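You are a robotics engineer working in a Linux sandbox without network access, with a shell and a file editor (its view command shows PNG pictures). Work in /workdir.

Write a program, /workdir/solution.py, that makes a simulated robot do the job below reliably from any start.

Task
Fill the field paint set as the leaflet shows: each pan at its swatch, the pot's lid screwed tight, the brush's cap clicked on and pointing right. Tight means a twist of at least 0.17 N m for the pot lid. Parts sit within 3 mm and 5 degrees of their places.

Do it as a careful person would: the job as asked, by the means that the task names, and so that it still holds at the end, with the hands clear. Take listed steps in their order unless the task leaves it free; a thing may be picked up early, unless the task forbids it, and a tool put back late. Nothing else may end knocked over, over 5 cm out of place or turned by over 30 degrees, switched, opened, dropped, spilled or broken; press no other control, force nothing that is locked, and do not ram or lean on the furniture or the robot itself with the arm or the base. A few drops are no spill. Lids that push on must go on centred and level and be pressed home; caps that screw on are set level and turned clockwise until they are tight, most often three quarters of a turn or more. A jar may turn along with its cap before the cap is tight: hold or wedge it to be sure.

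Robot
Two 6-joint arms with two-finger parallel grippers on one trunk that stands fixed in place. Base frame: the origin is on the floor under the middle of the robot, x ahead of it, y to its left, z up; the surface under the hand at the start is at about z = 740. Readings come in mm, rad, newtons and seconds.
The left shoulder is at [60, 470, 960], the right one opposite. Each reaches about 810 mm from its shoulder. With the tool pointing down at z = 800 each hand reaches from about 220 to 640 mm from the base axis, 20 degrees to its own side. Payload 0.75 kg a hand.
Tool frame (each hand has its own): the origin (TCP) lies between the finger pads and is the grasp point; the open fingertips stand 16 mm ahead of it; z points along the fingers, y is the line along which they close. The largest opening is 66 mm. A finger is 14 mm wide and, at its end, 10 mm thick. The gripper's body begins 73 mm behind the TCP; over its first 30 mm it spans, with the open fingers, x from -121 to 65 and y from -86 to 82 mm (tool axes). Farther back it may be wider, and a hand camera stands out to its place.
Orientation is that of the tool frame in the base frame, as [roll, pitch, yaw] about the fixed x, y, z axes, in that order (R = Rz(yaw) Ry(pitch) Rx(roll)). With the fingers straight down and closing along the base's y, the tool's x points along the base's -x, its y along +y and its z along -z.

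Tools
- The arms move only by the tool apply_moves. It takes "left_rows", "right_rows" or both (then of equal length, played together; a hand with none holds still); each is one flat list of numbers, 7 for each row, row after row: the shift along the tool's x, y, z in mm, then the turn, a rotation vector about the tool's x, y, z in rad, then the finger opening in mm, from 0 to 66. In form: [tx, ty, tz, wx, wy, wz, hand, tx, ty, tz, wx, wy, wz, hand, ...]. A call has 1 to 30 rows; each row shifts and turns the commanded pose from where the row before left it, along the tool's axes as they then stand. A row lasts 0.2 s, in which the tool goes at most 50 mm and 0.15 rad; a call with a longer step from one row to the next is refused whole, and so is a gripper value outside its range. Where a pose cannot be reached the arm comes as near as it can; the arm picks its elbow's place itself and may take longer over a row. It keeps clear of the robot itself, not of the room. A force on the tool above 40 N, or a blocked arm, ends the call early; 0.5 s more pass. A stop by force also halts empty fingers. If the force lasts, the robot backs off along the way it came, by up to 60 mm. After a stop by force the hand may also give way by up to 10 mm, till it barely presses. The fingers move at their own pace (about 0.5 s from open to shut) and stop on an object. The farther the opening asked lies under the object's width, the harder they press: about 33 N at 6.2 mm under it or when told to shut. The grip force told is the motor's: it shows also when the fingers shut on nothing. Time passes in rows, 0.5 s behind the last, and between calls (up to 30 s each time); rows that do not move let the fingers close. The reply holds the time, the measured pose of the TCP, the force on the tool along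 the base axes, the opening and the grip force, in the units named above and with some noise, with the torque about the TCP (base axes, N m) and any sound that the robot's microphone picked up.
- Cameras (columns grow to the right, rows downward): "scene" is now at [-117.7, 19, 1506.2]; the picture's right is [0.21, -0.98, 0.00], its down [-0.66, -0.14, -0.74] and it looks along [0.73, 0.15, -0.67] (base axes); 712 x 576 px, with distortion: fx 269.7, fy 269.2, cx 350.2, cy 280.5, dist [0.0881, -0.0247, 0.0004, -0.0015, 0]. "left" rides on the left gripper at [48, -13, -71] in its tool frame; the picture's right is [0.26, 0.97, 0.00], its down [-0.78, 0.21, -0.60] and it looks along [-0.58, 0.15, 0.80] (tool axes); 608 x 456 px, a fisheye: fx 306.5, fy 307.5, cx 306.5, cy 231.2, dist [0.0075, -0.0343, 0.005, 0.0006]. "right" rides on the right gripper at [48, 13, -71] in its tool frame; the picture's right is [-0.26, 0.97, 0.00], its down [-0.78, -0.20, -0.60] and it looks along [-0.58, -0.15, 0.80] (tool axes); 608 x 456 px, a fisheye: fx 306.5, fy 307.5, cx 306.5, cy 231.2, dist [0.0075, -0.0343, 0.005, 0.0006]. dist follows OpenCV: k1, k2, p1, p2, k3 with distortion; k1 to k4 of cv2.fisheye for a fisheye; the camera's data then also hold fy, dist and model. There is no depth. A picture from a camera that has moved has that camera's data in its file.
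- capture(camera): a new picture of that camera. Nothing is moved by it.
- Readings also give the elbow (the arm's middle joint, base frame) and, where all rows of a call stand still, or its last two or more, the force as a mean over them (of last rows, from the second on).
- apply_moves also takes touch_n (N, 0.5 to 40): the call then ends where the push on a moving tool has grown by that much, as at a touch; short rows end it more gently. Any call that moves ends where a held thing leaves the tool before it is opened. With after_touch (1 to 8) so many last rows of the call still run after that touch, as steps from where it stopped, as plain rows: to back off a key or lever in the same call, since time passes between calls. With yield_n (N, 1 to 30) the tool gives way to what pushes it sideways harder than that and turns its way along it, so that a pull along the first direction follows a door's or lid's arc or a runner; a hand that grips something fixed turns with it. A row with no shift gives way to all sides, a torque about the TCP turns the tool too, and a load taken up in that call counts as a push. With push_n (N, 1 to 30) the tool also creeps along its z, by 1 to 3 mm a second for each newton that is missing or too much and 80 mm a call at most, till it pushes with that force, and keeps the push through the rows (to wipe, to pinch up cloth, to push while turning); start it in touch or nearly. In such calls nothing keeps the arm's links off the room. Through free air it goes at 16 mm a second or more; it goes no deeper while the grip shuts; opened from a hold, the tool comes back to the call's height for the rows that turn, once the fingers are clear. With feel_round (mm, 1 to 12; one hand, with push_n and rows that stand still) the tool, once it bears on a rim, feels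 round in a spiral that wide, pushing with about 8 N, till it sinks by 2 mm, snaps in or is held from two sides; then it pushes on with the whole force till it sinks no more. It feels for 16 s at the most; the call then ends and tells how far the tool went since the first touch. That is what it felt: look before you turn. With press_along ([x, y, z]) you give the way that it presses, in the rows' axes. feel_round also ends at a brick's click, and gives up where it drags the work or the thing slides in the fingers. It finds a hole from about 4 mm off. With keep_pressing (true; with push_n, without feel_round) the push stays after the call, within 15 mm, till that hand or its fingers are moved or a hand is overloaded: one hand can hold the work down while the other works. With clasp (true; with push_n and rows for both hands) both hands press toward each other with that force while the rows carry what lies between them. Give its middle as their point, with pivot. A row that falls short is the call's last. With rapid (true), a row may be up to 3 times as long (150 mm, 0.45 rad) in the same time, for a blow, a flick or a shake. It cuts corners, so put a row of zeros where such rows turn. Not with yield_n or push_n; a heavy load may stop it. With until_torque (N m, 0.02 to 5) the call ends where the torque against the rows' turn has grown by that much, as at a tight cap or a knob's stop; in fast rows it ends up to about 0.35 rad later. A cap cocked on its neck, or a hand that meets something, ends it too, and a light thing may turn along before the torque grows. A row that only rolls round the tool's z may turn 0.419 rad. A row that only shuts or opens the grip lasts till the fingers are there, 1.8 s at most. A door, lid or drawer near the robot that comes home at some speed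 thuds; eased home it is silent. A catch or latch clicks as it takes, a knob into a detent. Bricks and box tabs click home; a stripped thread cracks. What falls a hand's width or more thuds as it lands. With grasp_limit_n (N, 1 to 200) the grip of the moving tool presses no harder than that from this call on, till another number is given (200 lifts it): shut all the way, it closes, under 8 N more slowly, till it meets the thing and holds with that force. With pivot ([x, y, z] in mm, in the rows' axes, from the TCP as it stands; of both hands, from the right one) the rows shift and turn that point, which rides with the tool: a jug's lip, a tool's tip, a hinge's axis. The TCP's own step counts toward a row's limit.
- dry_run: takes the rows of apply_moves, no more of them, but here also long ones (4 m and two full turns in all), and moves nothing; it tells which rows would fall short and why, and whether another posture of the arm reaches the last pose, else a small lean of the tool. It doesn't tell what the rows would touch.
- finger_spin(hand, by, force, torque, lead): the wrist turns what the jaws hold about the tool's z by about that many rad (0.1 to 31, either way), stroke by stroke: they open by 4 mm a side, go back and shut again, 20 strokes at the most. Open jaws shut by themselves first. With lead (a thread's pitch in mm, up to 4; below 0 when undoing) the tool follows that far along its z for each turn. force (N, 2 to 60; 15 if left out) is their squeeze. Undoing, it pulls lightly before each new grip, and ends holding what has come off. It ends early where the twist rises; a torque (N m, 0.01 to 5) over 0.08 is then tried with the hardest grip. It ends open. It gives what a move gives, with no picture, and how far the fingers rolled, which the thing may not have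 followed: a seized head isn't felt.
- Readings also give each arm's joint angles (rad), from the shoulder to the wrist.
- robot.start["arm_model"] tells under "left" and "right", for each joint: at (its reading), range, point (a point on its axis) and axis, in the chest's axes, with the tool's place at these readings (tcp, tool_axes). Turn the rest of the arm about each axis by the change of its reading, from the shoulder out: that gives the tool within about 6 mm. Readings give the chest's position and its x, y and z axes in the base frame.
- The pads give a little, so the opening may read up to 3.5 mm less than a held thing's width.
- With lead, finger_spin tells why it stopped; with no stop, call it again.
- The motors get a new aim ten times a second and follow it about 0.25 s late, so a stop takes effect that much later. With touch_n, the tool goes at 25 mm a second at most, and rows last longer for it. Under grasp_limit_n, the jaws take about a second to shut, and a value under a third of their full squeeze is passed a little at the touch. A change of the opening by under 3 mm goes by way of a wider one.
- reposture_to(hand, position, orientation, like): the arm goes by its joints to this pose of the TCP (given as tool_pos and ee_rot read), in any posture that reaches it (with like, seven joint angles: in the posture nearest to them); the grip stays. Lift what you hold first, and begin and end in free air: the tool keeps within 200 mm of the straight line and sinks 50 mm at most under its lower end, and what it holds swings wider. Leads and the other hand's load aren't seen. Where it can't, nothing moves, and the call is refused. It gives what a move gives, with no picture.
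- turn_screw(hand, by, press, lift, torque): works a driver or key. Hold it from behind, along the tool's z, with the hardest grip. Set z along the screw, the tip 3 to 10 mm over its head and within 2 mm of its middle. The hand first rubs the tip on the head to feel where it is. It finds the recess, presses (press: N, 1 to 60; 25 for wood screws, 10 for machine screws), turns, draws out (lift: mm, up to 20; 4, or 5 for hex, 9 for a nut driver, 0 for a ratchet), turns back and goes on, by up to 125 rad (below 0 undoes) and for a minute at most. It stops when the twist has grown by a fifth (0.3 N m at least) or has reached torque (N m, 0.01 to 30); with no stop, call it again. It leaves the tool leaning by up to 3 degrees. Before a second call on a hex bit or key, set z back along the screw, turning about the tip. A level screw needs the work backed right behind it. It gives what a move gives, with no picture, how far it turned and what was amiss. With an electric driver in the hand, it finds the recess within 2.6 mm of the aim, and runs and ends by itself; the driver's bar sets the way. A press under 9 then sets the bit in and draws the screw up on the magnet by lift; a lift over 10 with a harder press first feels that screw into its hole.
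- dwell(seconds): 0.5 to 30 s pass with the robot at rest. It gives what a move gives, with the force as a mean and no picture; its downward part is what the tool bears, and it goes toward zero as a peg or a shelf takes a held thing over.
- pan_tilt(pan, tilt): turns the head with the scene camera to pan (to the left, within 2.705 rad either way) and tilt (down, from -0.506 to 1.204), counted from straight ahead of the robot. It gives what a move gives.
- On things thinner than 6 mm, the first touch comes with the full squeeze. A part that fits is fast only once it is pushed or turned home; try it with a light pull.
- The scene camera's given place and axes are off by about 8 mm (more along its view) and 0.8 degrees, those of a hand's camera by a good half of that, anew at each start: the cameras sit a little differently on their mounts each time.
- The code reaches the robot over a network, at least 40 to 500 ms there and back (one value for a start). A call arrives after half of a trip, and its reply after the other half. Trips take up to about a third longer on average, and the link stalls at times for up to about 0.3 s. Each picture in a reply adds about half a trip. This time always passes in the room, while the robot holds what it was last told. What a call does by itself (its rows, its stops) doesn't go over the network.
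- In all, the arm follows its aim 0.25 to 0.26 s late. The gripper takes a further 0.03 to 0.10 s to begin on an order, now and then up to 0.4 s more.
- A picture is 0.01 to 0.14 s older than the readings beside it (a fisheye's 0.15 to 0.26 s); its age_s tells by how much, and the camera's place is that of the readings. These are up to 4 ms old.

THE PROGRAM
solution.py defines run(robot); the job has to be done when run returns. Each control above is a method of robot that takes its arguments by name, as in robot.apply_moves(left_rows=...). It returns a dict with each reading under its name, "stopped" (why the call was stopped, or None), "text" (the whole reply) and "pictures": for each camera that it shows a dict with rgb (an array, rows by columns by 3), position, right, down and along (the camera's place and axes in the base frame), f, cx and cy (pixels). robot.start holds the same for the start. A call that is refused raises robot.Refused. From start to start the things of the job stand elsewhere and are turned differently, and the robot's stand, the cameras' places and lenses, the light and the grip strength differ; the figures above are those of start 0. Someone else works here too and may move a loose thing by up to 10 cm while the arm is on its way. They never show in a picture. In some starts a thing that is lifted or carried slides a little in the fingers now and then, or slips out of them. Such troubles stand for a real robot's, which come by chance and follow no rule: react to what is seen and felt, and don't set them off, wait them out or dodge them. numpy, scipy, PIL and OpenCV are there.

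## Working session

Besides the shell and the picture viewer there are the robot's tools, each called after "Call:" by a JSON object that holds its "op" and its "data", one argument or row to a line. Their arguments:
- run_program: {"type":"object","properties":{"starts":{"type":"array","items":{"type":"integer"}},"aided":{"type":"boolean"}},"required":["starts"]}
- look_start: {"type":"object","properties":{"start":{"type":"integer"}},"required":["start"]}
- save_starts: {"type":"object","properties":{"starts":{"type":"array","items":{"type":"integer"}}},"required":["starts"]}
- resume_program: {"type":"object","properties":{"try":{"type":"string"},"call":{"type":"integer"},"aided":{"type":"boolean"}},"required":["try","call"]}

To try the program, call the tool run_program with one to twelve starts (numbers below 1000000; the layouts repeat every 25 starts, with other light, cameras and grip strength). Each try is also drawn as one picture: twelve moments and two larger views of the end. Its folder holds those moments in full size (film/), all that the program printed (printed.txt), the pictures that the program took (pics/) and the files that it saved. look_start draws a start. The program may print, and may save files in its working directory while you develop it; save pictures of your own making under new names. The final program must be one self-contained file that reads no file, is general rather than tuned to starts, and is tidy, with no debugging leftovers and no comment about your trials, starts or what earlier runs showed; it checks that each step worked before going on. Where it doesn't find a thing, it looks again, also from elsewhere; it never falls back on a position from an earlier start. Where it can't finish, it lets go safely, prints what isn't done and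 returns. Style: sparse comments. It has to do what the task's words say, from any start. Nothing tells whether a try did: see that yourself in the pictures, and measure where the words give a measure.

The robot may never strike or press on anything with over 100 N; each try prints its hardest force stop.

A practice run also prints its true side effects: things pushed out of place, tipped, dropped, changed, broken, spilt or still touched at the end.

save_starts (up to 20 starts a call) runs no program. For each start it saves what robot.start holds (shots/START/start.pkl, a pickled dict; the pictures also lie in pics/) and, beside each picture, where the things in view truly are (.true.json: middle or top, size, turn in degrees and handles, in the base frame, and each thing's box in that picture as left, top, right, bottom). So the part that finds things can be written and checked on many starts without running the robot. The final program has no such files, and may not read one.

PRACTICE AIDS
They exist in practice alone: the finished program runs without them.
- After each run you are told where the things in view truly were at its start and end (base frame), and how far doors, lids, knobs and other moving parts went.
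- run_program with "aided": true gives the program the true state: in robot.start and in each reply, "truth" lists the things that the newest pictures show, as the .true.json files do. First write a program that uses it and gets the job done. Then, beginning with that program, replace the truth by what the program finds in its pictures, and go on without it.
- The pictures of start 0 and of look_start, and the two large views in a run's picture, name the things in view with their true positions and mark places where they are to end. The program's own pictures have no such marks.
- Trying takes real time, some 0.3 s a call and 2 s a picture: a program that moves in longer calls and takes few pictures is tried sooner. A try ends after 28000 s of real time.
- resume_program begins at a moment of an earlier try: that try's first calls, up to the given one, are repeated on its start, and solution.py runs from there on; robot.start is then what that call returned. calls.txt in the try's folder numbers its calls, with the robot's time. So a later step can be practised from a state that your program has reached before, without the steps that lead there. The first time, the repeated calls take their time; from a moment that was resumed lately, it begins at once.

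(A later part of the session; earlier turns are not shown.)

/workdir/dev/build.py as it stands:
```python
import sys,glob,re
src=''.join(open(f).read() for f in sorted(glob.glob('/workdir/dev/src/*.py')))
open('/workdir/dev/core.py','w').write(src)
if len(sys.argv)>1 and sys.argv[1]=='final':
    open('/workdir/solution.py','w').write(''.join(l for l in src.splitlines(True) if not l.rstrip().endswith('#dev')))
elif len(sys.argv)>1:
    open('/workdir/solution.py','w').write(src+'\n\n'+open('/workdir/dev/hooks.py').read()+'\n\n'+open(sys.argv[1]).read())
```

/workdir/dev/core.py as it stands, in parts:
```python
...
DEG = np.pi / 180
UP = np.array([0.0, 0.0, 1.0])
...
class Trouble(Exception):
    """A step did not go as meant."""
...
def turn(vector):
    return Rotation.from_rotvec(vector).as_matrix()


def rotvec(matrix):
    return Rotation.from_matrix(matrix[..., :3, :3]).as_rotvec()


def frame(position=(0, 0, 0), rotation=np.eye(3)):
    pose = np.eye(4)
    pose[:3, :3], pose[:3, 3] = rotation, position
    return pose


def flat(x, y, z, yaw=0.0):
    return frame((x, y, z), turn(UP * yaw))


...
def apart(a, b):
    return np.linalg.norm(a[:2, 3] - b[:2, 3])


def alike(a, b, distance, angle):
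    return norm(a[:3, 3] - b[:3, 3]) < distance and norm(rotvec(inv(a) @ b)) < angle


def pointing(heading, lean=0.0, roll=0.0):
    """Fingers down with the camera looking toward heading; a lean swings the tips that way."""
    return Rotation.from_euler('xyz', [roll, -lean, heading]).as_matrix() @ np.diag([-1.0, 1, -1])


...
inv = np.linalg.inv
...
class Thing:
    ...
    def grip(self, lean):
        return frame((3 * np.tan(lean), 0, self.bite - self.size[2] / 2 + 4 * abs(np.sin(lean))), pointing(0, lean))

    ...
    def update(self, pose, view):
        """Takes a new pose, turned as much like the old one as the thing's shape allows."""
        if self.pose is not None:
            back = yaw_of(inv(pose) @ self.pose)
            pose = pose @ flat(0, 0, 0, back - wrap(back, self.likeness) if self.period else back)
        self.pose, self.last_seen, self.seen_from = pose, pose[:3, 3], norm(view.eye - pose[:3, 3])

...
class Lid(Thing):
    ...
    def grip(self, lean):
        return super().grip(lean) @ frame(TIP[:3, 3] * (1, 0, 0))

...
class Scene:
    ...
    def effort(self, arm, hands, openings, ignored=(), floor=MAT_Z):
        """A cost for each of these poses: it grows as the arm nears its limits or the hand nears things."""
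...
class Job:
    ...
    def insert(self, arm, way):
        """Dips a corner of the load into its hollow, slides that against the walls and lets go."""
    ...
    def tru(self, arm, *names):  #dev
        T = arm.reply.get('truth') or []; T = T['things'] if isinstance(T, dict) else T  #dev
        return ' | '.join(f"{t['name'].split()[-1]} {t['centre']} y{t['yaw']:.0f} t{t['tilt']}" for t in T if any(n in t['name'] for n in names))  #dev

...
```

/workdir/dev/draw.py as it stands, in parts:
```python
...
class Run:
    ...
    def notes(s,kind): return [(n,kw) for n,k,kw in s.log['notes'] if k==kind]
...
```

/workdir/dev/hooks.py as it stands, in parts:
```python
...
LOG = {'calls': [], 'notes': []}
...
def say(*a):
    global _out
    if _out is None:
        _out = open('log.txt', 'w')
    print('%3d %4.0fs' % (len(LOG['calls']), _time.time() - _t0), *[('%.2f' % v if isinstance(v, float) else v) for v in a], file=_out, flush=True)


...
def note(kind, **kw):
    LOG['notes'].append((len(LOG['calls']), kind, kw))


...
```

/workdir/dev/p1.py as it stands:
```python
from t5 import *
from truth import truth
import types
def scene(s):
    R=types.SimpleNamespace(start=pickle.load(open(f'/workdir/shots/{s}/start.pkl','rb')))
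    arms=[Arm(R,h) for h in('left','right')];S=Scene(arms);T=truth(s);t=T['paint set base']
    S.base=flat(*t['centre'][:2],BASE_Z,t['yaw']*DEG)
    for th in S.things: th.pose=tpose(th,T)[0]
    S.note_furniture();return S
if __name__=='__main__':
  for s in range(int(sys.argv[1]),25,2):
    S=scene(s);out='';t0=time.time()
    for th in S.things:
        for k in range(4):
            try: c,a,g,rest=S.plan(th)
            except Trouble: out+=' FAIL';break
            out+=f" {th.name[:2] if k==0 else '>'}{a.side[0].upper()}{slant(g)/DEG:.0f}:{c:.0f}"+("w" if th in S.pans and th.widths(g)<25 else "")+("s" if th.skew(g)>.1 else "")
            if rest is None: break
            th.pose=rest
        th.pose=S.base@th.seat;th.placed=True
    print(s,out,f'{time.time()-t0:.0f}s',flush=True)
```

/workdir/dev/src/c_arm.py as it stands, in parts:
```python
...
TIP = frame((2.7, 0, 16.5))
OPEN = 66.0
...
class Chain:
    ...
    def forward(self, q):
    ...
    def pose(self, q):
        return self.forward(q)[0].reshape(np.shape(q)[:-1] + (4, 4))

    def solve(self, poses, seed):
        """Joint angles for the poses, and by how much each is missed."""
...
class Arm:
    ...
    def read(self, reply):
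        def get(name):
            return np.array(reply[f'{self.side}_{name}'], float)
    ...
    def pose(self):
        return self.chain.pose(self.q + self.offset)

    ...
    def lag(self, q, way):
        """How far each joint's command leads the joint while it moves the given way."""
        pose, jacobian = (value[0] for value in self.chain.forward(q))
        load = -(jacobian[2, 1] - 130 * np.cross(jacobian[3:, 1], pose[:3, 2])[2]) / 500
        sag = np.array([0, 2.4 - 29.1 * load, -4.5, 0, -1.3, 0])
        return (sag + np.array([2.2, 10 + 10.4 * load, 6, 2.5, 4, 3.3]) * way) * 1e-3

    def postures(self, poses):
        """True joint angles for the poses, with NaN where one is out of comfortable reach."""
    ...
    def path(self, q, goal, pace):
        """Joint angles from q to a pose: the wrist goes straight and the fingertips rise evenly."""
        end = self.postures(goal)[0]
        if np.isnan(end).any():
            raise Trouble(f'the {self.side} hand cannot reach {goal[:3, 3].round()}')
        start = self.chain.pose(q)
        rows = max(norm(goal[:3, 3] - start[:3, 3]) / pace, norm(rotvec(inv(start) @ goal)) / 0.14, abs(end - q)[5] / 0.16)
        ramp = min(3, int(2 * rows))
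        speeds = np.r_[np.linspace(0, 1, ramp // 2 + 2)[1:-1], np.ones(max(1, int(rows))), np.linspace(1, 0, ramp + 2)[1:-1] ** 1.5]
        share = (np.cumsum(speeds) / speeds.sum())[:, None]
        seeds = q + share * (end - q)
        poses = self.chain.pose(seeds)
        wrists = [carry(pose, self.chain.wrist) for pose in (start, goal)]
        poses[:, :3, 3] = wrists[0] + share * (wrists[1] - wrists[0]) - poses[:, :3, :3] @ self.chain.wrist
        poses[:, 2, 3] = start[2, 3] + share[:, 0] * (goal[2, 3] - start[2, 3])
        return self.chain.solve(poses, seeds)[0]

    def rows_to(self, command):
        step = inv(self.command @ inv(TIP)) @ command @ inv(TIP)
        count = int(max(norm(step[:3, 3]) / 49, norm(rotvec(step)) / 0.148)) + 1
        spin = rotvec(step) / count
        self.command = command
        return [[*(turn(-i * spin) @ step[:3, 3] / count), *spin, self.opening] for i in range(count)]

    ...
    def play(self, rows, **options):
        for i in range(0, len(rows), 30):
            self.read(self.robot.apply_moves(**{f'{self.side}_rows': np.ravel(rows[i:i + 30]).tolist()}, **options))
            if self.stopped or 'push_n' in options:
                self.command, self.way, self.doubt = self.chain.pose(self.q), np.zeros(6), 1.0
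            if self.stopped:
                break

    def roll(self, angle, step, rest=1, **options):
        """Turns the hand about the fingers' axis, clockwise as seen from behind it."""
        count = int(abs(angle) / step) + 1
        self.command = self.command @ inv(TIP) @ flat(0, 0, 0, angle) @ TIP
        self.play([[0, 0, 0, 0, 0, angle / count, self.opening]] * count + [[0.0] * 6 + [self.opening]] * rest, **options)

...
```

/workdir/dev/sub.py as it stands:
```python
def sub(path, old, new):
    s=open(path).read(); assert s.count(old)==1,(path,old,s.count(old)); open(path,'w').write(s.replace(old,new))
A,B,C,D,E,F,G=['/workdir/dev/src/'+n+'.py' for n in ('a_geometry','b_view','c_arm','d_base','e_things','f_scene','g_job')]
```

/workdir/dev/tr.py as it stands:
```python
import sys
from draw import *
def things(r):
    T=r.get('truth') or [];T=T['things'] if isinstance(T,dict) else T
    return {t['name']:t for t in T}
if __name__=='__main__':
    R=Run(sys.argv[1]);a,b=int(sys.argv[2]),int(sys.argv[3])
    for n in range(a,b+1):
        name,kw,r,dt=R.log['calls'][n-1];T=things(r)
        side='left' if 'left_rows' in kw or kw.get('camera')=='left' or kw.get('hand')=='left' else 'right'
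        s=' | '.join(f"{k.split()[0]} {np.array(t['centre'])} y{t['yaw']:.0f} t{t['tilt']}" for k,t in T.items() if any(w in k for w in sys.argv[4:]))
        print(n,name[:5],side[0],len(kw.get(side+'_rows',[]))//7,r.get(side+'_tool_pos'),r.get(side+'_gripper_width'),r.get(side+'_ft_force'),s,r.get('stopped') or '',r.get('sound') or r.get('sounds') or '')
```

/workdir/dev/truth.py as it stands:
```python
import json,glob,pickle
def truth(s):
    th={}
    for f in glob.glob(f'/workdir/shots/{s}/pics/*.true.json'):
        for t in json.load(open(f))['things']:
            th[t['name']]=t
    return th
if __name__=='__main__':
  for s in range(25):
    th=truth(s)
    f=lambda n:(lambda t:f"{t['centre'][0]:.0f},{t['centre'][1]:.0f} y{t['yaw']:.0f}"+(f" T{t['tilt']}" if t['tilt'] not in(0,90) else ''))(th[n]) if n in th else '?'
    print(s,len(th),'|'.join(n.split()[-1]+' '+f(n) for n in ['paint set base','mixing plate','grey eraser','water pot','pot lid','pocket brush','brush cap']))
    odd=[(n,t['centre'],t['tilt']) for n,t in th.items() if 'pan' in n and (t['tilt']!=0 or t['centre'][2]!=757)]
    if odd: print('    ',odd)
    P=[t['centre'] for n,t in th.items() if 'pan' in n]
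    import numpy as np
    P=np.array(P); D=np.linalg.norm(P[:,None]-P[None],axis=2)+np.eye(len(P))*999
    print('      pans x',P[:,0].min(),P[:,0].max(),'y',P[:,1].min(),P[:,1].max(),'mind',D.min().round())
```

```bash
cd /workdir/dev; cat > t13.py <<'EOF'
from tr import *
for nm in ('015_start3','015_start8','017_start3','017_start4'):
  R=Run(nm)
  for side in ('left','right'):
    a=R.arms[side];E=[];T=[];L=[]
    for n,kw in R.notes('go'):
        if kw['side']!=side or n<40: continue
        r=R.log['calls'][n-1][2]
        if r.get('stopped'): continue
        q=kw['q'];qc=a.chain.solve(kw['command'],q)[0]
        P,J=(x[0] for x in a.chain.forward(q))
        F=np.array(r.get(side+'_mean force',r[side+'_ft_force']));M=np.array(r[side+'_moment'])*1000
        tcp=(P@inv(TIP))[:3,3];M=M+np.cross(tcp-P[:3,3],F)
        T.append(-J.T@np.r_[F,M]/1000);E.append(qc-q-a.lag(q,np.zeros(6)))
    E,T=np.array(E),np.array(T)
    if len(E)<40: continue
    out=[]
    for j in range(6):
        A=np.c_[E[:,j],np.ones(len(E))];c=np.linalg.lstsq(A,T[:,j],rcond=None)[0]
        out.append('k%d %.0f b%.2f r%.2f sd%.2f'%(j,c[0],c[1],np.corrcoef(E[:,j],T[:,j])[0,1],T[:,j].std()))
    print(nm,side,len(E),' | '.join(out))
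EOF
export OMP_NUM_THREADS=1; python3 t13.py; python3 - <<'EOF'
import sys;sys.path.insert(0,'/workdir/dev')
from tr import *
R=Run('017_start8')
for n in (84,96,108,109,110,111,112,113):
    name,kw,r,dt=R.log['calls'][n-1];Z=Rotation.from_euler('xyz',r['right_ee_rot']).as_matrix()[:,2]
    print(n,{k:v for k,v in kw.items() if 'rows' not in k},r['right_tool_pos'],r['right_ee_rot'],r['right_ft_force'],r['right_moment'],'Mz %.3f'%(Z@r['right_moment']),r['right_joint angles'][-1],r['time_s'])
print(r['text']);print(r.keys())
EOF
```

```text
015_start3 left 106 k0 22 b-0.01 r0.19 sd0.33 | k1 20 b-0.13 r0.51 sd0.90 | k2 88 b-0.08 r0.70 sd1.12 | k3 3 b0.01 r0.11 sd0.12 | k4 -10 b-0.05 r-0.07 sd0.79 | k5 -0 b-0.00 r-0.00 sd0.03
015_start3 right 131 k0 34 b0.04 r0.23 sd0.29 | k1 25 b-0.21 r0.56 sd0.93 | k2 86 b-0.15 r0.66 sd1.08 | k3 0 b0.01 r0.01 sd0.10 | k4 12 b-0.15 r0.10 sd0.71 | k5 0 b-0.00 r0.06 sd0.02
015_start8 left 96 k0 51 b-0.04 r0.45 sd0.30 | k1 38 b0.04 r0.49 sd1.54 | k2 21 b0.30 r0.25 sd1.22 | k3 4 b0.01 r0.19 sd0.09 | k4 10 b0.04 r0.22 sd0.71 | k5 -0 b-0.00 r-0.03 sd0.02
015_start8 right 158 k0 60 b0.03 r0.45 sd0.32 | k1 26 b-0.18 r0.57 sd0.85 | k2 104 b-0.16 r0.77 sd1.05 | k3 -1 b0.01 r-0.04 sd0.10 | k4 -14 b-0.14 r-0.12 sd0.62 | k5 -0 b-0.00 r-0.07 sd0.02
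017_start3 left 60 k0 11 b0.01 r0.36 sd0.12 | k1 9 b0.21 r0.44 sd0.37 | k2 72 b0.33 r0.73 sd0.79 | k3 -15 b-0.02 r-0.39 sd0.08 | k4 -10 b0.23 r-0.09 sd0.55 | k5 2 b-0.01 r0.29 sd0.02
017_start3 right 120 k0 15 b-0.01 r0.28 sd0.14 | k1 23 b0.24 r0.48 sd0.88 | k2 99 b0.17 r0.73 sd1.01 | k3 1 b0.00 r0.06 sd0.06 | k4 -11 b0.18 r-0.09 sd0.63 | k5 0 b0.00 r0.06 sd0.02
017_start4 left 98 k0 8 b0.01 r0.23 sd0.11 | k1 20 b0.24 r0.80 sd0.54 | k2 46 b0.49 r0.42 sd0.59 | k3 -10 b-0.02 r-0.44 sd0.07 | k4 -30 b0.33 r-0.27 sd0.49 | k5 -0 b-0.00 r-0.03 sd0.02
017_start4 right 49 k0 -1 b0.11 r-0.02 sd0.26 | k1 21 b0.22 r0.35 sd1.25 | k2 93 b-0.09 r0.74 sd0.85 | k3 -5 b0.04 r-0.16 sd0.10 | k4 -25 b-0.07 r-0.29 sd0.62 | k5 -0 b0.00 r-0.08 sd0.02
84 {'push_n': 10, 'until_torque': 0.1} [314.0, -139.3, 814.6] [3.127, 0.014, 1.285] [-1.2, -1.8, 11.5] [-0.09, 0.07, 0.03] Mz -0.032 2.794 218.6
96 {'push_n': 10, 'until_torque': 0.1} [314.2, -138.6, 812.5] [-3.133, 0.012, 2.74] [-1.2, -1.3, 6.8] [-0.12, -0.08, -0.06] Mz 0.060 1.333 255.1
108 {'push_n': 28, 'keep_pressing': True} [314.6, -137.4, 811.2] [3.126, -0.012, 0.597] [-7.8, -11.8, 32.9] [-0.33, 0.08, 0.01] Mz -0.017 -2.798 283.1
109 {'push_n': 28, 'until_torque': 0.24} [314.7, -137.8, 811.1] [3.13, -0.016, 0.295] [-2.4, -0.9, 7.0] [0.03, -0.15, -0.1] Mz 0.102 -2.498 284.5
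110 {'push_n': 28, 'keep_pressing': True} [316.7, -135.0, 810.3] [-3.14, -0.031, 0.3] [-10.6, -13.1, 33.7] [-0.56, 0.12, 0.0] Mz -0.015 -2.503 286.3
111 {'push_n': 28, 'until_torque': 0.24} [317.0, -135.7, 810.1] [-3.14, -0.031, 0.225] [-1.2, -2.2, 6.8] [0.02, -0.14, -0.1] Mz 0.099 -2.426 287.5
112 {'push_n': 28, 'keep_pressing': True} [320.2, -130.6, 809.2] [-3.121, -0.052, 0.231] [-9.3, -10.3, 28.6] [-0.56, 0.09, -0.06] Mz 0.037 -2.431 289.3
113 {'push_n': 28, 'until_torque': 0.3} [320.1, -129.6, 808.5] [-3.088, -0.035, -0.457] [-8.4, -10.3, 31.9] [-0.63, 0.35, 0.11] Mz -0.133 -1.733 292.2
time_s: 292.2
left_tool_pos: [306.8, 419.3, 954.9]
left_ee_rot: [-3.136, 0.012, 3.131]
left_ft_force: [0.0, 0.4, -0.3]
left_moment: [0.0, -0.02, -0.04]
left_gripper_width: 65.8
left_gripper_force: 0.1
left_joint angles: [0.201, -0.295, 0.0, 2.239, 0.003, 1.183, 0.187]
left_elbow: [29.7, 475.1, 1262.4]
right_tool_pos: [320.1, -129.6, 808.5]
right_ee_rot: [-3.088, -0.035, -0.457]
right_ft_force: [-8.4, -10.3, 31.9]
right_moment: [-0.63, 0.35, 0.11]
right_gripper_width: 42.7
right_gripper_force: 25.7
right_joint angles: [0.93, 0.464, 0.0, 1.81, -0.035, 0.81, -1.733]
right_elbow: [169.6, -321.6, 1199.8]
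right joints allow a turn about the tool's z of: [4.712, -1.222]
chest position: [-0.5, -0.0, 960.1]
chest axes: [[1.0, 0.0, 0.0005], [0.0, 1.0, 0.0001], [-0.0005, -0.0001, 1.0]]
head pan, tilt: [0.024, 0.801]
dict_keys(['stopped', 'text', 'time_s', 'left_tool_pos', 'left_ee_rot', 'left_ft_force', 'left_moment', 'left_gripper_width', 'left_gripper_force', 'left_joint angles', 'left_elbow', 'right_tool_pos', 'right_ee_rot', 'right_ft_force', 'right_moment', 'right_gripper_width', 'right_gripper_force', 'right_joint angles', 'right_elbow', "right joints allow a turn about the tool's z of", 'chest position', 'chest axes', 'head pan, tilt', 'truth', 'pictures'])
```

```bash
cd /workdir/dev; cat >> hooks.py <<'EOF'


def restore(robot, name, call):
    """Rebuilds the job as it was at a call of an earlier try."""
    import glob
    log = _pickle.load(open(glob.glob(f'/workdir/runs/{name}*')[0] + '/log.pkl', 'rb'))
    now, robot.start = robot.start, log['start']
    LOG['start'] = log['start']
    job = Job(robot)
    for arm in job.arms:
        view = [kw for n, k, kw in log['notes'] if k == 'view' and kw['side'] == arm.side and n <= call][-1]
        go = [kw for n, k, kw in log['notes'] if k == 'go' and kw['side'] == arm.side and n <= call][-1]
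        arm.offset = [kw for n, k, kw in log['notes'] if k == 'go' and kw['side'] == arm.side][-1]['offset']
        arm.mount = [kw for n, k, kw in log['notes'] if k == 'view' and kw['side'] == arm.side][-1]['mount']
        arm.command, arm.way, arm.doubt = go['command'], go['way'], 0.35
        arm.opening = [c[1][arm.side + '_rows'][-1] for c in log['calls'][:call] if arm.side + '_rows' in c[1]][-1]
        arm.read(now)
    states = [kw for n, k, kw in log['notes'] if k == 'scene' and n <= call]
    if states:
        state = states[-1]
        job.scene.base, job.scene.mat, job.scene.fixtures = state['base'], state['mat'], state['fixtures']
        for thing in job.scene.things:
            thing.__dict__.update(state['things'][thing.name])
        for arm, load in zip(job.arms, state['loads']):
            arm.load = next((t for t in job.scene.things if t.name == load), None)
    return job


def _snapshot(job):
    s = job.scene
    note('scene', base=s.base, mat=s.mat, fixtures=list(s.fixtures), loads=[a.load and a.load.name for a in job.arms],
         things={t.name: {k: getattr(t, k) for k in ('pose', 'held', 'last_seen', 'placed', 'fast', 'seen_from', 'turned')} for t in s.things})


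_move = Job.move


def _logged_move(self, *a, **k):
    _snapshot(self)
    return _move(self, *a, **k)


Job.move = _logged_move
EOF
cat > x9.py <<'EOF'
@logged
def run(robot):
    job=restore(robot,'017_start8',107);arm=job.arms[1];p0=arm.pose
    def st(tag):
        Z=arm.chain.pose(arm.q)[:3,2]
        say(tag,'d',arm.pose[:3,3]-p0[:3,3],'rot',rotvec(arm.pose@inv(p0))/DEG,'F',arm.force,'M',arm.moment,'Mz %.3f'%(Z@arm.moment),job.tru(arm,'pot'),(arm.stopped or '')[:60])
    st('start')
    for f in (10,20,28):
        arm.roll(0,1,rest=8,push_n=f,yield_n=2,keep_pressing=True);st('press %d'%f)
    arm.roll(1.0,0.08,push_n=28,yield_n=2,until_torque=0.24);st('twist')
    arm.roll(0,1,rest=8,push_n=28,yield_n=2,keep_pressing=True);st('press')
    arm.roll(1.0,0.08,push_n=28,yield_n=2,until_torque=0.24);st('twist')
EOF
python3 build.py x9.py
```

```text
(no output)
```

Call:
{"op": "resume_program", "data": {
  "try": "017_start8",
  "call": 107,
  "aided": true
}}

```text
start 8: the program ran to its end; ended at 290 s after 6 calls; force stops 0; side effects: fp lid is still touched; picture: runs/018_start8/film.png
truly, at the start (base frame, mm): paint set base middle [340.0, -60.0, 760.0], turned -90.0 degrees; yellow full pan middle [535.0, -34.0, 757.0], turned -81.0 degrees; orange full pan middle [470.0, -112.0, 757.0], turned -81.0 degrees; red full pan middle [564.0, 18.0, 757.0], turned 141.0 degrees; pink full pan middle [501.0, -156.0, 757.0], turned -65.0 degrees; purple full pan middle [456.0, -53.0, 757.0], turned -25.0 degrees; blue full pan middle [535.0, -219.0, 757.0], turned 91.0 degrees; teal full pan middle [457.0, 51.0, 757.0], turned -41.0 degrees; green full pan middle [551.0, -80.0, 757.0], turned -34.0 degrees; brown full pan middle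 [470.0, -8.0, 757.0], turned -86.0 degrees; mixing plate middle [434.0, 242.0, 753.0], turned -170.0 degrees; grey eraser middle [369.0, -349.0, 755.0], turned 45.0 degrees; water pot middle [282.0, -253.0, 771.0], turned -8.0 degrees; pocket brush middle [328.0, 99.0, 765.0], turned -90.0 degrees; pot lid middle [441.0, -278.0, 757.0], turned 2.0 degrees; brush cap middle [322.0, 164.0, 765.0], turned -90.0 degrees
truly, at the end (base frame, mm): paint set base middle [340.0, -59.0, 760.0], turned -90.0 degrees; yellow full pan middle [535.0, -34.0, 757.0], turned -81.0 degrees; orange full pan middle [470.0, -112.0, 757.0], turned -81.0 degrees; red full pan middle [564.0, 18.0, 757.0], turned 140.0 degrees; pink full pan middle [501.0, -156.0, 757.0], turned -65.0 degrees; purple full pan middle [456.0, -53.0, 757.0], turned -25.0 degrees; blue full pan middle [535.0, -219.0, 757.0], turned 91.0 degrees; teal full pan middle [457.0, 51.0, 757.0], turned -41.0 degrees; green full pan middle [551.0, -80.0, 757.0], turned -34.0 degrees; brown full pan middle [470.0, -8.0, 757.0], turned -86.0 degrees; mixing plate middle [434.0, 242.0, 753.0], turned -170.0 degrees; grey eraser middle [369.0, -349.0, 755.0], turned 45.0 degrees; water pot middle [314.0, -134.0, 785.0], turned -4.0 degrees; pocket brush middle [328.0, 99.0, 765.0], turned -90.0 degrees; pot lid middle [315.0, -133.0, 801.0], turned 175.0 degrees; brush cap middle [322.0, 164.0, 765.0], turned -90.0 degrees
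```

```bash
cd /workdir/runs; cat 018_start8/log.txt | cut -c1-260; python3 - <<'EOF'
import pickle
L=pickle.load(open('/workdir/runs/018_start8/log.pkl','rb'))
print(L['calls'][3][2]['text'][-700:])
EOF
```

```text
  0  259s start d [0. 0. 0.] rot [ 0. -0. -0.] F [ 0.25 -0.53  2.68] M [ 0.1  -0.07 -0.02] Mz 0.023 pot [312.0, -135.0, 784.0] y0 t0 | lid [312.0, -135.0, 800.0] y-169 t0 
  1  264s press 10 d [ 0.43  0.22 -0.29] rot [ 0.08 -0.08 -0.  ] F [-1.24 -2.41 11.45] M [-0.09  0.09  0.02] Mz -0.023 pot [312.0, -134.0, 784.0] y0 t0 | lid [312.0, -134.0, 800.0] y-169 t0 
  2  270s press 20 d [ 1.62  1.12 -0.25] rot [ 0.52 -0.63  0.09] F [-2.01 -3.43 20.14] M [-0.03  0.02 -0.01] Mz 0.009 pot [313.0, -134.0, 784.0] y0 t2 | lid [313.0, -134.0, 800.0] y-169 t2 
  3  276s press 28 d [ 2.23  0.92 -1.17] rot [ 1.31 -1.04  0.01] F [-3.34 -4.78 28.03] M [-0.12  0.02  0.  ] Mz -0.004 pot [313.0, -134.0, 784.0] y0 t1 | lid [313.0, -134.0, 800.0] y-169 t1 
  4  282s STOPPED apply_moves stopped in row 4 (right hand): the torque grew by the amount asked; the commanded pose is now the measured one
  4  282s twist d [ 1.8   0.67 -0.87] rot [  1.52  -0.84 -12.93] F [-1.4 -2.1  7. ] M [-0.02 -0.17  0.01] Mz -0.011 pot [313.0, -134.0, 784.0] y-4 t1 | lid [313.0, -134.0, 800.0] y178 t1 stopped in row 4 (right hand): the torque grew by the amount
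  5  288s press d [ 4.83  3.2  -1.4 ] rot [  3.08  -2.16 -12.56] F [-5.09 -6.12 23.67] M [-0.03  0.07  0.01] Mz -0.010 pot [314.0, -133.0, 785.0] y-3 t5 | lid [315.0, -132.0, 801.0] y178 t5 
  6  291s STOPPED apply_moves stopped in row 3 (right hand): the torque grew by the amount asked; the commanded pose is now the measured one
  6  291s twist d [ 4.66  2.08 -1.92] rot [  3.08  -2.09 -17.13] F [-2.  -1.7  6.8] M [ 0.03 -0.14  0.  ] Mz -0.002 pot [314.0, -134.0, 785.0] y-4 t3 | lid [315.0, -133.0, 801.0] y175 t3 stopped in row 3 (right hand): the torque grew by the amount
  6  291s end
es: [0.197, -0.293, 0.0, 2.239, 0.007, 1.183, 0.183]
left_elbow: [32.1, 475.0, 1266.8]
right_tool_pos: [313.0, -138.3, 812.4]
right_ee_rot: [3.126, -0.028, 0.628]
right_ft_force: [-1.4, -2.1, 7.0]
right_moment: [-0.02, -0.17, 0.01]
right_gripper_width: 42.4
right_gripper_force: 24.6
right_joint angles: [0.93, 0.445, 0.0, 1.826, -0.03, 0.848, -2.82]
right_elbow: [167.5, -323.7, 1203.0]
right joints allow a turn about the tool's z of: [5.76, -0.175]
chest position: [-0.1, -0.0, 960.1]
chest axes: [[1.0, 0.0, 0.0001], [0.0, 1.0, 0.0], [-0.0001, 0.0, 1.0]]
head pan, tilt: [0.024, 0.801]
stopped in row 4 (right hand): the torque grew by the amount asked; the commanded pose is now the measured one
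```

```bash
cd /workdir/dev; cat > x9.py <<'EOF'
@logged
def run(robot):
    job=restore(robot,'017_start8',107);arm=job.arms[1];p0=arm.pose
    def st(tag):
        Z=arm.chain.pose(arm.q)[:3,2]
        say(tag,'d',arm.pose[:3,3]-p0[:3,3],'rot',rotvec(arm.pose@inv(p0))/DEG,'F',arm.force,'M',arm.moment,'Mz %.3f'%(Z@arm.moment),'lag %.3f'%(qc[5]-arm.q[5]),job.tru(arm,'pot'),(arm.stopped or '')[:60])
    arm.roll(0.1,0.1,rest=1,until_torque=0.02) 
    arm.go(arm.pose,touching=True)
    q0=arm.q.copy();qc=q0;p0=arm.pose
    st('start')
    J=arm.chain.forward(q0+arm.offset)[1][0];tau=-J[2]/1000;say(tau)
    def command(f,roll):
        nonlocal qc
        qc=q0+arm.lag(q0,np.sign(tau)*(np.abs(tau)>.05))+tau*f/250+np.r_[0,0,0,0,0,roll]
        arm.play(arm.rows_to(arm.chain.pose(qc))+[[0.]*6+[arm.opening]]*3)
    for f in range(4,60,4):
        command(f,0);st('press %d'%f)
        if arm.force[2]>28 or apart(arm.pose,p0)>4: break
    for r in np.r_[np.arange(0.02,0.2,0.02),np.arange(0.2,0.9,0.06)]:
        command(f,r);st('roll %.2f'%r)
        if arm.stopped: break
EOF
python3 build.py x9.py
```

```text
(no output)
```

Call:
{"op": "resume_program", "data": {
  "try": "017_start8",
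  "call": 107,
  "aided": true
}}

```text
start 8: the program ran to its end; ended at 277 s after 1 calls; force stops 0; side effects: fp lid is still touched; picture: runs/019_start8/film.png
truly, at the start (base frame, mm): paint set base middle [340.0, -60.0, 760.0], turned -90.0 degrees; yellow full pan middle [535.0, -34.0, 757.0], turned -81.0 degrees; orange full pan middle [470.0, -112.0, 757.0], turned -81.0 degrees; red full pan middle [564.0, 18.0, 757.0], turned 141.0 degrees; pink full pan middle [501.0, -156.0, 757.0], turned -65.0 degrees; purple full pan middle [456.0, -53.0, 757.0], turned -25.0 degrees; blue full pan middle [535.0, -219.0, 757.0], turned 91.0 degrees; teal full pan middle [457.0, 51.0, 757.0], turned -41.0 degrees; green full pan middle [551.0, -80.0, 757.0], turned -34.0 degrees; brown full pan middle [470.0, -8.0, 757.0], turned -86.0 degrees; mixing plate middle [434.0, 242.0, 753.0], turned -170.0 degrees; grey eraser middle [369.0, -349.0, 755.0], turned 45.0 degrees; water pot middle [282.0, -253.0, 771.0], turned -8.0 degrees; pocket brush middle [328.0, 99.0, 765.0], turned -90.0 degrees; pot lid middle [441.0, -278.0, 757.0], turned 2.0 degrees; brush cap middle [322.0, 164.0, 765.0], turned -90.0 degrees
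truly, at the end (base frame, mm): paint set base middle [340.0, -59.0, 760.0], turned -90.0 degrees; yellow full pan middle [535.0, -34.0, 757.0], turned -81.0 degrees; orange full pan middle [470.0, -112.0, 757.0], turned -81.0 degrees; red full pan middle [564.0, 18.0, 757.0], turned 140.0 degrees; pink full pan middle [501.0, -156.0, 757.0], turned -65.0 degrees; purple full pan middle [456.0, -53.0, 757.0], turned -25.0 degrees; teal full pan middle [457.0, 51.0, 757.0], turned -41.0 degrees; green full pan middle [551.0, -80.0, 757.0], turned -34.0 degrees; brown full pan middle [470.0, -8.0, 757.0], turned -86.0 degrees; mixing plate middle [434.0, 242.0, 753.0], turned -170.0 degrees; grey eraser middle [369.0, -349.0, 755.0], turned 45.0 degrees; water pot middle [312.0, -135.0, 784.0], turned -1.0 degrees; pocket brush middle [328.0, 99.0, 765.0], turned -90.0 degrees; pot lid middle [312.0, -135.0, 800.0], turned -170.0 degrees; brush cap middle [322.0, 164.0, 765.0], turned -90.0 degrees; paint set board middle [405.0, -60.0, 752.0], turned -90.0 degrees
t recent call last):
  File "solution.py", line 1886, in run
    f(Spy(robot))
    ~^^^^^^^^^^^^
  File "solution.py", line 1946, in run
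    arm.go(arm.pose,touching=True)
    ~~~~~~^^^^^^^^^^^^^^^^^^^^^^^^
  File "solution.py", line 477, in go
    for ahead in self.path(q, step, last if last and i == len(steps) - 1 else pace):
                 ~~~~~~~~~^^^^^^^^^^^^^^^^^^^^^^^^^^^^^^^^^^^^^^^^^^^^^^^^^^^^^^^^^
  File "solution.py", line 448, in path
    raise Trouble(f'the {self.side} hand cannot reach {goal[:3, 3].round()}')
<run_path>.Trouble: the right hand cannot reach [ 315. -131.  798.]
```

```bash
cd /workdir/runs; cat 019_start8/log.txt | cut -c10-230 | sed 's/\.0\([,\]]\)/\1/g'
```

```text
 STOPPED apply_moves stopped in row 3 (right hand): the torque grew by the amount asked; the commanded pose is now the measured one
 Traceback (most recent call last):
olution.py", line 1886, in run
(robot))
^^^^^^^^
olution.py", line 1946, in run
o(arm.pose,touching=True)
~^^^^^^^^^^^^^^^^^^^^^^^^
olution.py", line 477, in go
head in self.path(q, step, last if last and i == len(steps) - 1 else pace):
        ~~~~~~~~~^^^^^^^^^^^^^^^^^^^^^^^^^^^^^^^^^^^^^^^^^^^^^^^^^^^^^^^^^
olution.py", line 448, in path
 Trouble(f'the {self.side} hand cannot reach {goal[:3, 3].round()}')
>.Trouble: the right hand cannot reach [ 315. -131.  798.]

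 end
```

```bash
cd /workdir/dev; python3 - <<'EOF'
from sub import *
sub(C,'''        end = self.postures(goal)[0]
        if np.isnan(end).any():
            raise Trouble(f'the {self.side} hand cannot reach {goal[:3, 3].round()}')
        start = self.chain.pose(q)
''','''        start = self.chain.pose(q)
        end = self.chain.solve(goal, q)[0] if alike(start, goal, 45, 0.2) else self.postures(goal)[0]
        if np.isnan(end).any():
            raise Trouble(f'the {self.side} hand cannot reach {goal[:3, 3].round()}')
''')
sub('x9.py',"    arm.roll(0.1,0.1,rest=1,until_torque=0.02) \n    arm.go(arm.pose,touching=True)\n","    arm.go(54);arm.roll(0.3,0.1);arm.go(36.5)\n")
EOF
python3 build.py x9.py
```

```text
(no output)
```

Call:
{"op": "resume_program", "data": {
  "try": "017_start8",
  "call": 107,
  "aided": true
}}

```text
start 8: the program ran to its end; ended at 323 s after 30 calls; force stops 0; side effects: fp lid is still touched; picture: runs/020_start8/film.png
truly, at the start (base frame, mm): paint set base middle [340.0, -60.0, 760.0], turned -90.0 degrees; yellow full pan middle [535.0, -34.0, 757.0], turned -81.0 degrees; orange full pan middle [470.0, -112.0, 757.0], turned -81.0 degrees; red full pan middle [564.0, 18.0, 757.0], turned 141.0 degrees; pink full pan middle [501.0, -156.0, 757.0], turned -65.0 degrees; purple full pan middle [456.0, -53.0, 757.0], turned -25.0 degrees; blue full pan middle [535.0, -219.0, 757.0], turned 91.0 degrees; teal full pan middle [457.0, 51.0, 757.0], turned -41.0 degrees; green full pan middle [551.0, -80.0, 757.0], turned -34.0 degrees; brown full pan middle [470.0, -8.0, 757.0], turned -86.0 degrees; mixing plate middle [434.0, 242.0, 753.0], turned -170.0 degrees; grey eraser middle [369.0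, -349.0, 755.0], turned 45.0 degrees; water pot middle [282.0, -253.0, 771.0], turned -8.0 degrees; pocket brush middle [328.0, 99.0, 765.0], turned -90.0 degrees; pot lid middle [441.0, -278.0, 757.0], turned 2.0 degrees; brush cap middle [322.0, 164.0, 765.0], turned -90.0 degrees
truly, at the end (base frame, mm): paint set base middle [340.0, -60.0, 760.0], turned -90.0 degrees; yellow full pan middle [535.0, -34.0, 757.0], turned -81.0 degrees; orange full pan middle [470.0, -112.0, 757.0], turned -81.0 degrees; red full pan middle [564.0, 18.0, 757.0], turned 141.0 degrees; pink full pan middle [501.0, -156.0, 757.0], turned -65.0 degrees; purple full pan middle [456.0, -53.0, 757.0], turned -25.0 degrees; teal full pan middle [457.0, 51.0, 757.0], turned -41.0 degrees; green full pan middle [551.0, -80.0, 757.0], turned -34.0 degrees; brown full pan middle [470.0, -8.0, 757.0], turned -86.0 degrees; mixing plate middle [434.0, 242.0, 753.0], turned -171.0 degrees; grey eraser middle [369.0, -350.0, 755.0], turned 45.0 degrees; water pot middle [312.0, -137.0, 784.0], turned -26.0 degrees; pocket brush middle [328.0, 99.0, 765.0], turned -90.0 degrees; pot lid middle [312.0, -138.0, 800.0], turned 156.0 degrees; brush cap middle [322.0, 164.0, 765.0], turned -90.0 degrees; paint set board middle [405.0, -60.0, 752.0], turned -90.0 degrees
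```

```bash
cd /workdir/runs; cat 020_start8/log.txt | cut -c10-230 | sed 's/\.0\([,]\)/\1/g'
```

```text
 start d [0. 0. 0.] rot [-0.  0. -0.] F [0.5  0.52 3.04] M [ 0.02 -0.05  0.02] Mz -0.019 lag 0.000 pot [312, -135, 784.0] y0 t0 | lid [312, -135, 800.0] y-170 t0 
 [-0.    0.42  0.24  0.    0.   -0.  ]
 press 4 d [ 0.92  0.31 -0.  ] rot [-0.17 -0.36 14.26] F [ 1.73  3.05 12.72] M [ 0.02  0.16 -0.09] Mz 0.087 lag 0.244 pot [313, -135, 784.0] y14 t0 | lid [313, -135, 800.0] y-155 t0 
 press 8 d [ 0.82  0.   -0.  ] rot [-0.22 -0.77 14.65] F [ 1.79  4.16 15.95] M [ 0.02  0.2  -0.06] Mz 0.056 lag 0.243 pot [313, -135, 784.0] y15 t1 | lid [312, -135, 800.0] y-155 t1 
 press 12 d [ 0.62 -0.3  -0.2 ] rot [-0.22 -0.77 14.65] F [ 1.34  3.18 17.71] M [0.17 0.1  0.  ] Mz 0.003 lag 0.243 pot [312, -136, 784.0] y15 t1 | lid [312, -136, 800.0] y-155 t1 
 press 16 d [ 0.64 -0.63 -0.21] rot [-0.31 -0.84 14.65] F [ 1.42  4.22 22.78] M [ 0.2   0.22 -0.02] Mz 0.021 lag 0.241 pot [312, -136, 784.0] y15 t1 | lid [312, -136, 800.0] y-155 t1 
 press 20 d [ 0.64 -1.02 -0.01] rot [-0.31 -0.85 14.76] F [ 1.51  4.28 24.42] M [ 0.22  0.19 -0.01] Mz 0.013 lag 0.244 pot [312, -136, 784.0] y15 t1 | lid [312, -136, 800.0] y-155 t1 
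 press 24 d [ 0.81 -1.27 -0.32] rot [-0.47 -1.11 14.76] F [ 0.97  4.94 28.81] M [0.24 0.07 0.  ] Mz 0.007 lag 0.237 pot [312, -136, 784.0] y15 t0 | lid [312, -136, 800.0] y-155 t0 
 roll 0.02 d [ 0.82 -1.3  -0.32] rot [-0.48 -1.1  14.13] F [ 0.24  4.41 27.62] M [0.31 0.05 0.02] Mz -0.010 lag 0.246 pot [312, -136, 784.0] y14 t0 | lid [312, -136, 800.0] y-156 t0 
 roll 0.04 d [ 0.75 -1.35 -0.33] rot [-0.5  -1.07 12.92] F [ 0.23  4.72 26.62] M [0.28 0.02 0.07] Mz -0.060 lag 0.245 pot [312, -136, 784.0] y13 t0 | lid [312, -136, 800.0] y-157 t0 
 roll 0.06 d [ 0.68 -1.39 -0.32] rot [-0.48 -1.09 11.83] F [ 0.32  4.4  26.85] M [0.25 0.11 0.07] Mz -0.064 lag 0.245 pot [312, -136, 784.0] y12 t0 | lid [312, -136, 800.0] y-158 t0 
 roll 0.08 d [ 0.72 -1.42 -0.32] rot [-0.42 -1.07 10.63] F [ 0.15  4.49 27.24] M [0.32 0.01 0.08] Mz -0.069 lag 0.245 pot [312, -136, 784.0] y11 t0 | lid [312, -136, 800.0] y-159 t0 
 roll 0.10 d [ 0.62 -1.46 -0.32] rot [-0.42 -0.97  9.6 ] F [-0.06  4.35 27.33] M [0.23 0.05 0.04] Mz -0.034 lag 0.249 pot [312, -136, 784.0] y10 t0 | lid [312, -136, 800.0] y-160 t0 
 roll 0.12 d [ 0.57 -1.5  -0.32] rot [-0.37 -1.03  8.34] F [-0.12  4.31 27.9 ] M [0.23 0.05 0.04] Mz -0.033 lag 0.246 pot [312, -136, 784.0] y8 t0 | lid [312, -136, 800.0] y-161 t0 
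 roll 0.14 d [ 0.61 -1.64 -0.32] rot [-0.36 -1.05  7.25] F [-0.23  4.   28.17] M [0.25 0.03 0.02] Mz -0.012 lag 0.247 pot [312, -137, 784.0] y7 t0 | lid [312, -137, 800.0] y-162 t0 
 roll 0.16 d [ 0.54 -1.69 -0.32] rot [-0.35 -1.07  6.04] F [ 0.15  4.25 28.36] M [0.26 0.05 0.06] Mz -0.052 lag 0.245 pot [312, -137, 784.0] y6 t0 | lid [312, -137, 800.0] y-164 t0 
 roll 0.18 d [ 0.58 -1.73 -0.32] rot [-0.34 -1.09  4.95] F [ 0.03  4.36 28.23] M [0.23 0.04 0.  ] Mz 0.007 lag 0.246 pot [312, -137, 784.0] y5 t0 | lid [312, -137, 800.0] y-165 t0 
 roll 0.20 d [ 0.48 -1.8  -0.32] rot [-0.39 -1.02  3.7 ] F [ 0.05  4.05 27.51] M [ 0.29 -0.01  0.03] Mz -0.020 lag 0.244 pot [312, -137, 784.0] y4 t0 | lid [312, -137, 800.0] y-166 t0 
 roll 0.26 d [ 0.42 -1.55 -0.42] rot [-0.37 -1.29  0.42] F [ 0.56  4.49 26.89] M [0.29 0.01 0.11] Mz -0.099 lag 0.241 pot [312, -137, 784.0] y2 t0 | lid [312, -137, 800.0] y-169 t0 
 roll 0.32 d [ 0.37 -1.63 -0.43] rot [-0.41 -1.26 -3.07] F [-0.26  4.45 25.22] M [ 0.4  -0.05  0.07] Mz -0.053 lag 0.239 pot [312, -137, 784.0] y0 t0 | lid [312, -137, 800.0] y-173 t0 
 roll 0.38 d [ 0.33 -1.76 -0.42] rot [-0.32 -1.24 -6.4 ] F [ 0.49  4.73 24.74] M [ 0.28 -0.02  0.13] Mz -0.119 lag 0.242 pot [312, -137, 784.0] y-2 t0 | lid [312, -137, 800.0] y-176 t0 
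 roll 0.44 d [ 0.39 -1.82 -0.42] rot [-0.27 -1.29 -9.9 ] F [ 0.52  5.34 24.81] M [0.27 0.05 0.05] Mz -0.041 lag 0.240 pot [312, -137, 784.0] y-4 t0 | lid [312, -137, 800.0] y-180 t0 
 roll 0.50 d [ 0.43 -1.85 -0.51] rot [ -0.19  -1.28 -13.16] F [ 1.09  6.07 25.29] M [0.2  0.07 0.11] Mz -0.104 lag 0.243 pot [312, -137, 784.0] y-7 t0 | lid [312, -137, 800.0] y177 t0 
 roll 0.56 d [ 0.57 -2.   -0.51] rot [ -0.11  -1.28 -16.48] F [ 1.11  6.24 24.93] M [0.2  0.08 0.09] Mz -0.085 lag 0.246 pot [312, -137, 784.0] y-9 t0 | lid [312, -137, 800.0] y174 t0 
 roll 0.62 d [ 0.72 -2.06 -0.51] rot [ -0.02  -1.33 -19.98] F [ 0.88  6.86 25.27] M [0.15 0.04 0.14] Mz -0.135 lag 0.245 pot [312, -137, 784.0] y-12 t0 | lid [312, -137, 800.0] y170 t1 
 roll 0.68 d [ 0.63 -2.13 -0.51] rot [ -0.01  -1.37 -23.36] F [ 0.58  6.71 25.41] M [0.21 0.03 0.08] Mz -0.073 lag 0.244 pot [312, -137, 784.0] y-15 t1 | lid [312, -137, 800.0] y167 t1 
 roll 0.74 d [ 0.45 -2.49 -0.61] rot [  0.05  -1.38 -26.86] F [ 1.12  7.   25.9 ] M [0.15 0.   0.14] Mz -0.134 lag 0.243 pot [312, -137, 784.0] y-19 t1 | lid [312, -137, 800.0] y163 t1 
 roll 0.80 d [ 0.36 -2.63 -0.6 ] rot [  0.22  -1.38 -30.35] F [ 0.03  5.6  25.7 ] M [ 0.17 -0.03  0.14] Mz -0.133 lag 0.243 pot [312, -137, 784.0] y-22 t1 | lid [312, -137, 800.0] y160 t1 
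 roll 0.86 d [ 0.34 -2.81 -0.6 ] rot [  0.2   -1.37 -33.9 ] F [ 0.26  5.73 25.77] M [0.07 0.05 0.07] Mz -0.069 lag 0.241 pot [312, -137, 784.0] y-26 t1 | lid [312, -138, 800.0] y156 t1 
 end
```

```bash
cd /workdir/dev; cat > p3.py <<'EOF'
from p1 import *
S=scene(8)
for th in S.things[:13]: th.pose=S.base@th.seat;th.placed=True
L,Rr=S.arms
print(L.chain.range,L.chain.reach,L.chain.wrist)
t0=time.time()
grid=list(product((330,400,470),(-80,-40,0,40),(830,860,890,920),np.arange(-120,-59,15),(30,37,45,52,60)))
M=np.array([frame((x,y,z),turn(UP*h*DEG)@turn((0,l*DEG,0))) for x,y,z,h,l in grid])
side=frame((6,0,-5),pointing(0,np.pi/2))
top=[flat(0,0,16,r*DEG)@S.lid.grip(0) for r in (125,45)]
ig=[S.pot,S.lid]
cl=S.effort(L,M@side,OPEN,ig)+S.effort(L,M@side@frame((0,0,-110)),OPEN,ig)
cr=sum(S.effort(Rr,M@g,44,ig) for g in top)
c=cl+cr
print(time.time()-t0)
for z in (830,860,890,920):
  idx=[i for i in np.argsort(c) if grid[i][2]==z][:3]
  for i in idx: print(grid[i],round(cl[i],1),round(cr[i],1),L.postures(M[i]@side)[0],Rr.postures(M[i]@top[0])[0],Rr.postures(M[i]@top[1])[0][5])
EOF
python3 build.py; export OMP_NUM_THREADS=1; python3 p3.py | sed 's/np.int64//g'
```

```text
[[-3.05  3.05]
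 [-1.82  1.22]
 [ 0.03  3.11]
 [-3.05  3.05]
 [-1.83  2.2 ]
 [-3.05  3.05]] 605.8844062931621 [  -2.72   -0.02 -216.22]
4.592910528182983
(470, -40, 830, (-90), 45) 8.1 7.7 [ 0.72  0.9   1.09  0.86  0.77 -1.38] [ 0.58  0.69  1.45  0.99  0.79 -0.69] 0.7069823709032899
(400, -80, 830, (-90), 45) 8.1 7.7 [ 0.87  0.83  1.24  0.9   0.63 -1.33] [ 0.59  0.48  1.85  1.18  0.69 -0.93] 0.46368463573752905
(470, 0, 830, (-90), 45) 8.2 7.7 [ 0.66  0.81  1.27  0.94  0.76 -1.52] [ 0.64  0.76  1.31  0.94  0.78 -0.57] 0.8287559002617746
(400, -80, 860, (-90), 45) 8.0 7.7 [ 0.87  0.77  1.23  0.83  0.67 -1.25] [ 0.59  0.41  1.83  1.09  0.72 -0.82] 0.5757721624777958
(470, -40, 860, (-90), 45) 8.0 7.7 [ 0.72  0.85  1.08  0.82  0.81 -1.31] [ 0.58  0.64  1.43  0.93  0.83 -0.61] 0.7854441927678679
(470, 0, 860, (-90), 45) 8.1 7.7 [ 0.66  0.76  1.26  0.89  0.8  -1.45] [ 0.64  0.71  1.3   0.88  0.82 -0.49] 0.902486946925614
(470, -80, 890, (-75), 45) 7.8 7.7 [ 0.83  0.83  1.02  0.57  0.65 -0.83] [ 0.48  0.65  1.29  0.85  1.16 -0.74] 0.6544389121958414
(400, -80, 890, (-90), 45) 7.9 7.7 [ 0.87  0.73  1.2   0.77  0.72 -1.18] [ 0.59  0.36  1.81  1.01  0.77 -0.71] 0.6831374990316164
(470, -40, 890, (-90), 45) 7.9 7.7 [ 0.72  0.81  1.05  0.77  0.86 -1.25] [ 0.58  0.59  1.41  0.88  0.87 -0.53] 0.862715103697183
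(470, -40, 920, (-75), 45) 7.8 7.7 [ 0.78  0.68  1.2   0.63  0.66 -0.92] [ 0.54  0.69  1.12  0.81  1.21 -0.59] 0.8090478119199265
(400, -80, 920, (-90), 45) 7.8 7.7 [ 0.87  0.69  1.17  0.72  0.77 -1.1 ] [ 0.59  0.3   1.77  0.94  0.81 -0.61] 0.7842053796762496
(400, -40, 920, (-90), 45) 7.9 7.7 [ 0.81  0.59  1.36  0.8   0.74 -1.24] [ 0.67  0.37  1.66  0.91  0.78 -0.51] 0.8857983415829329
```

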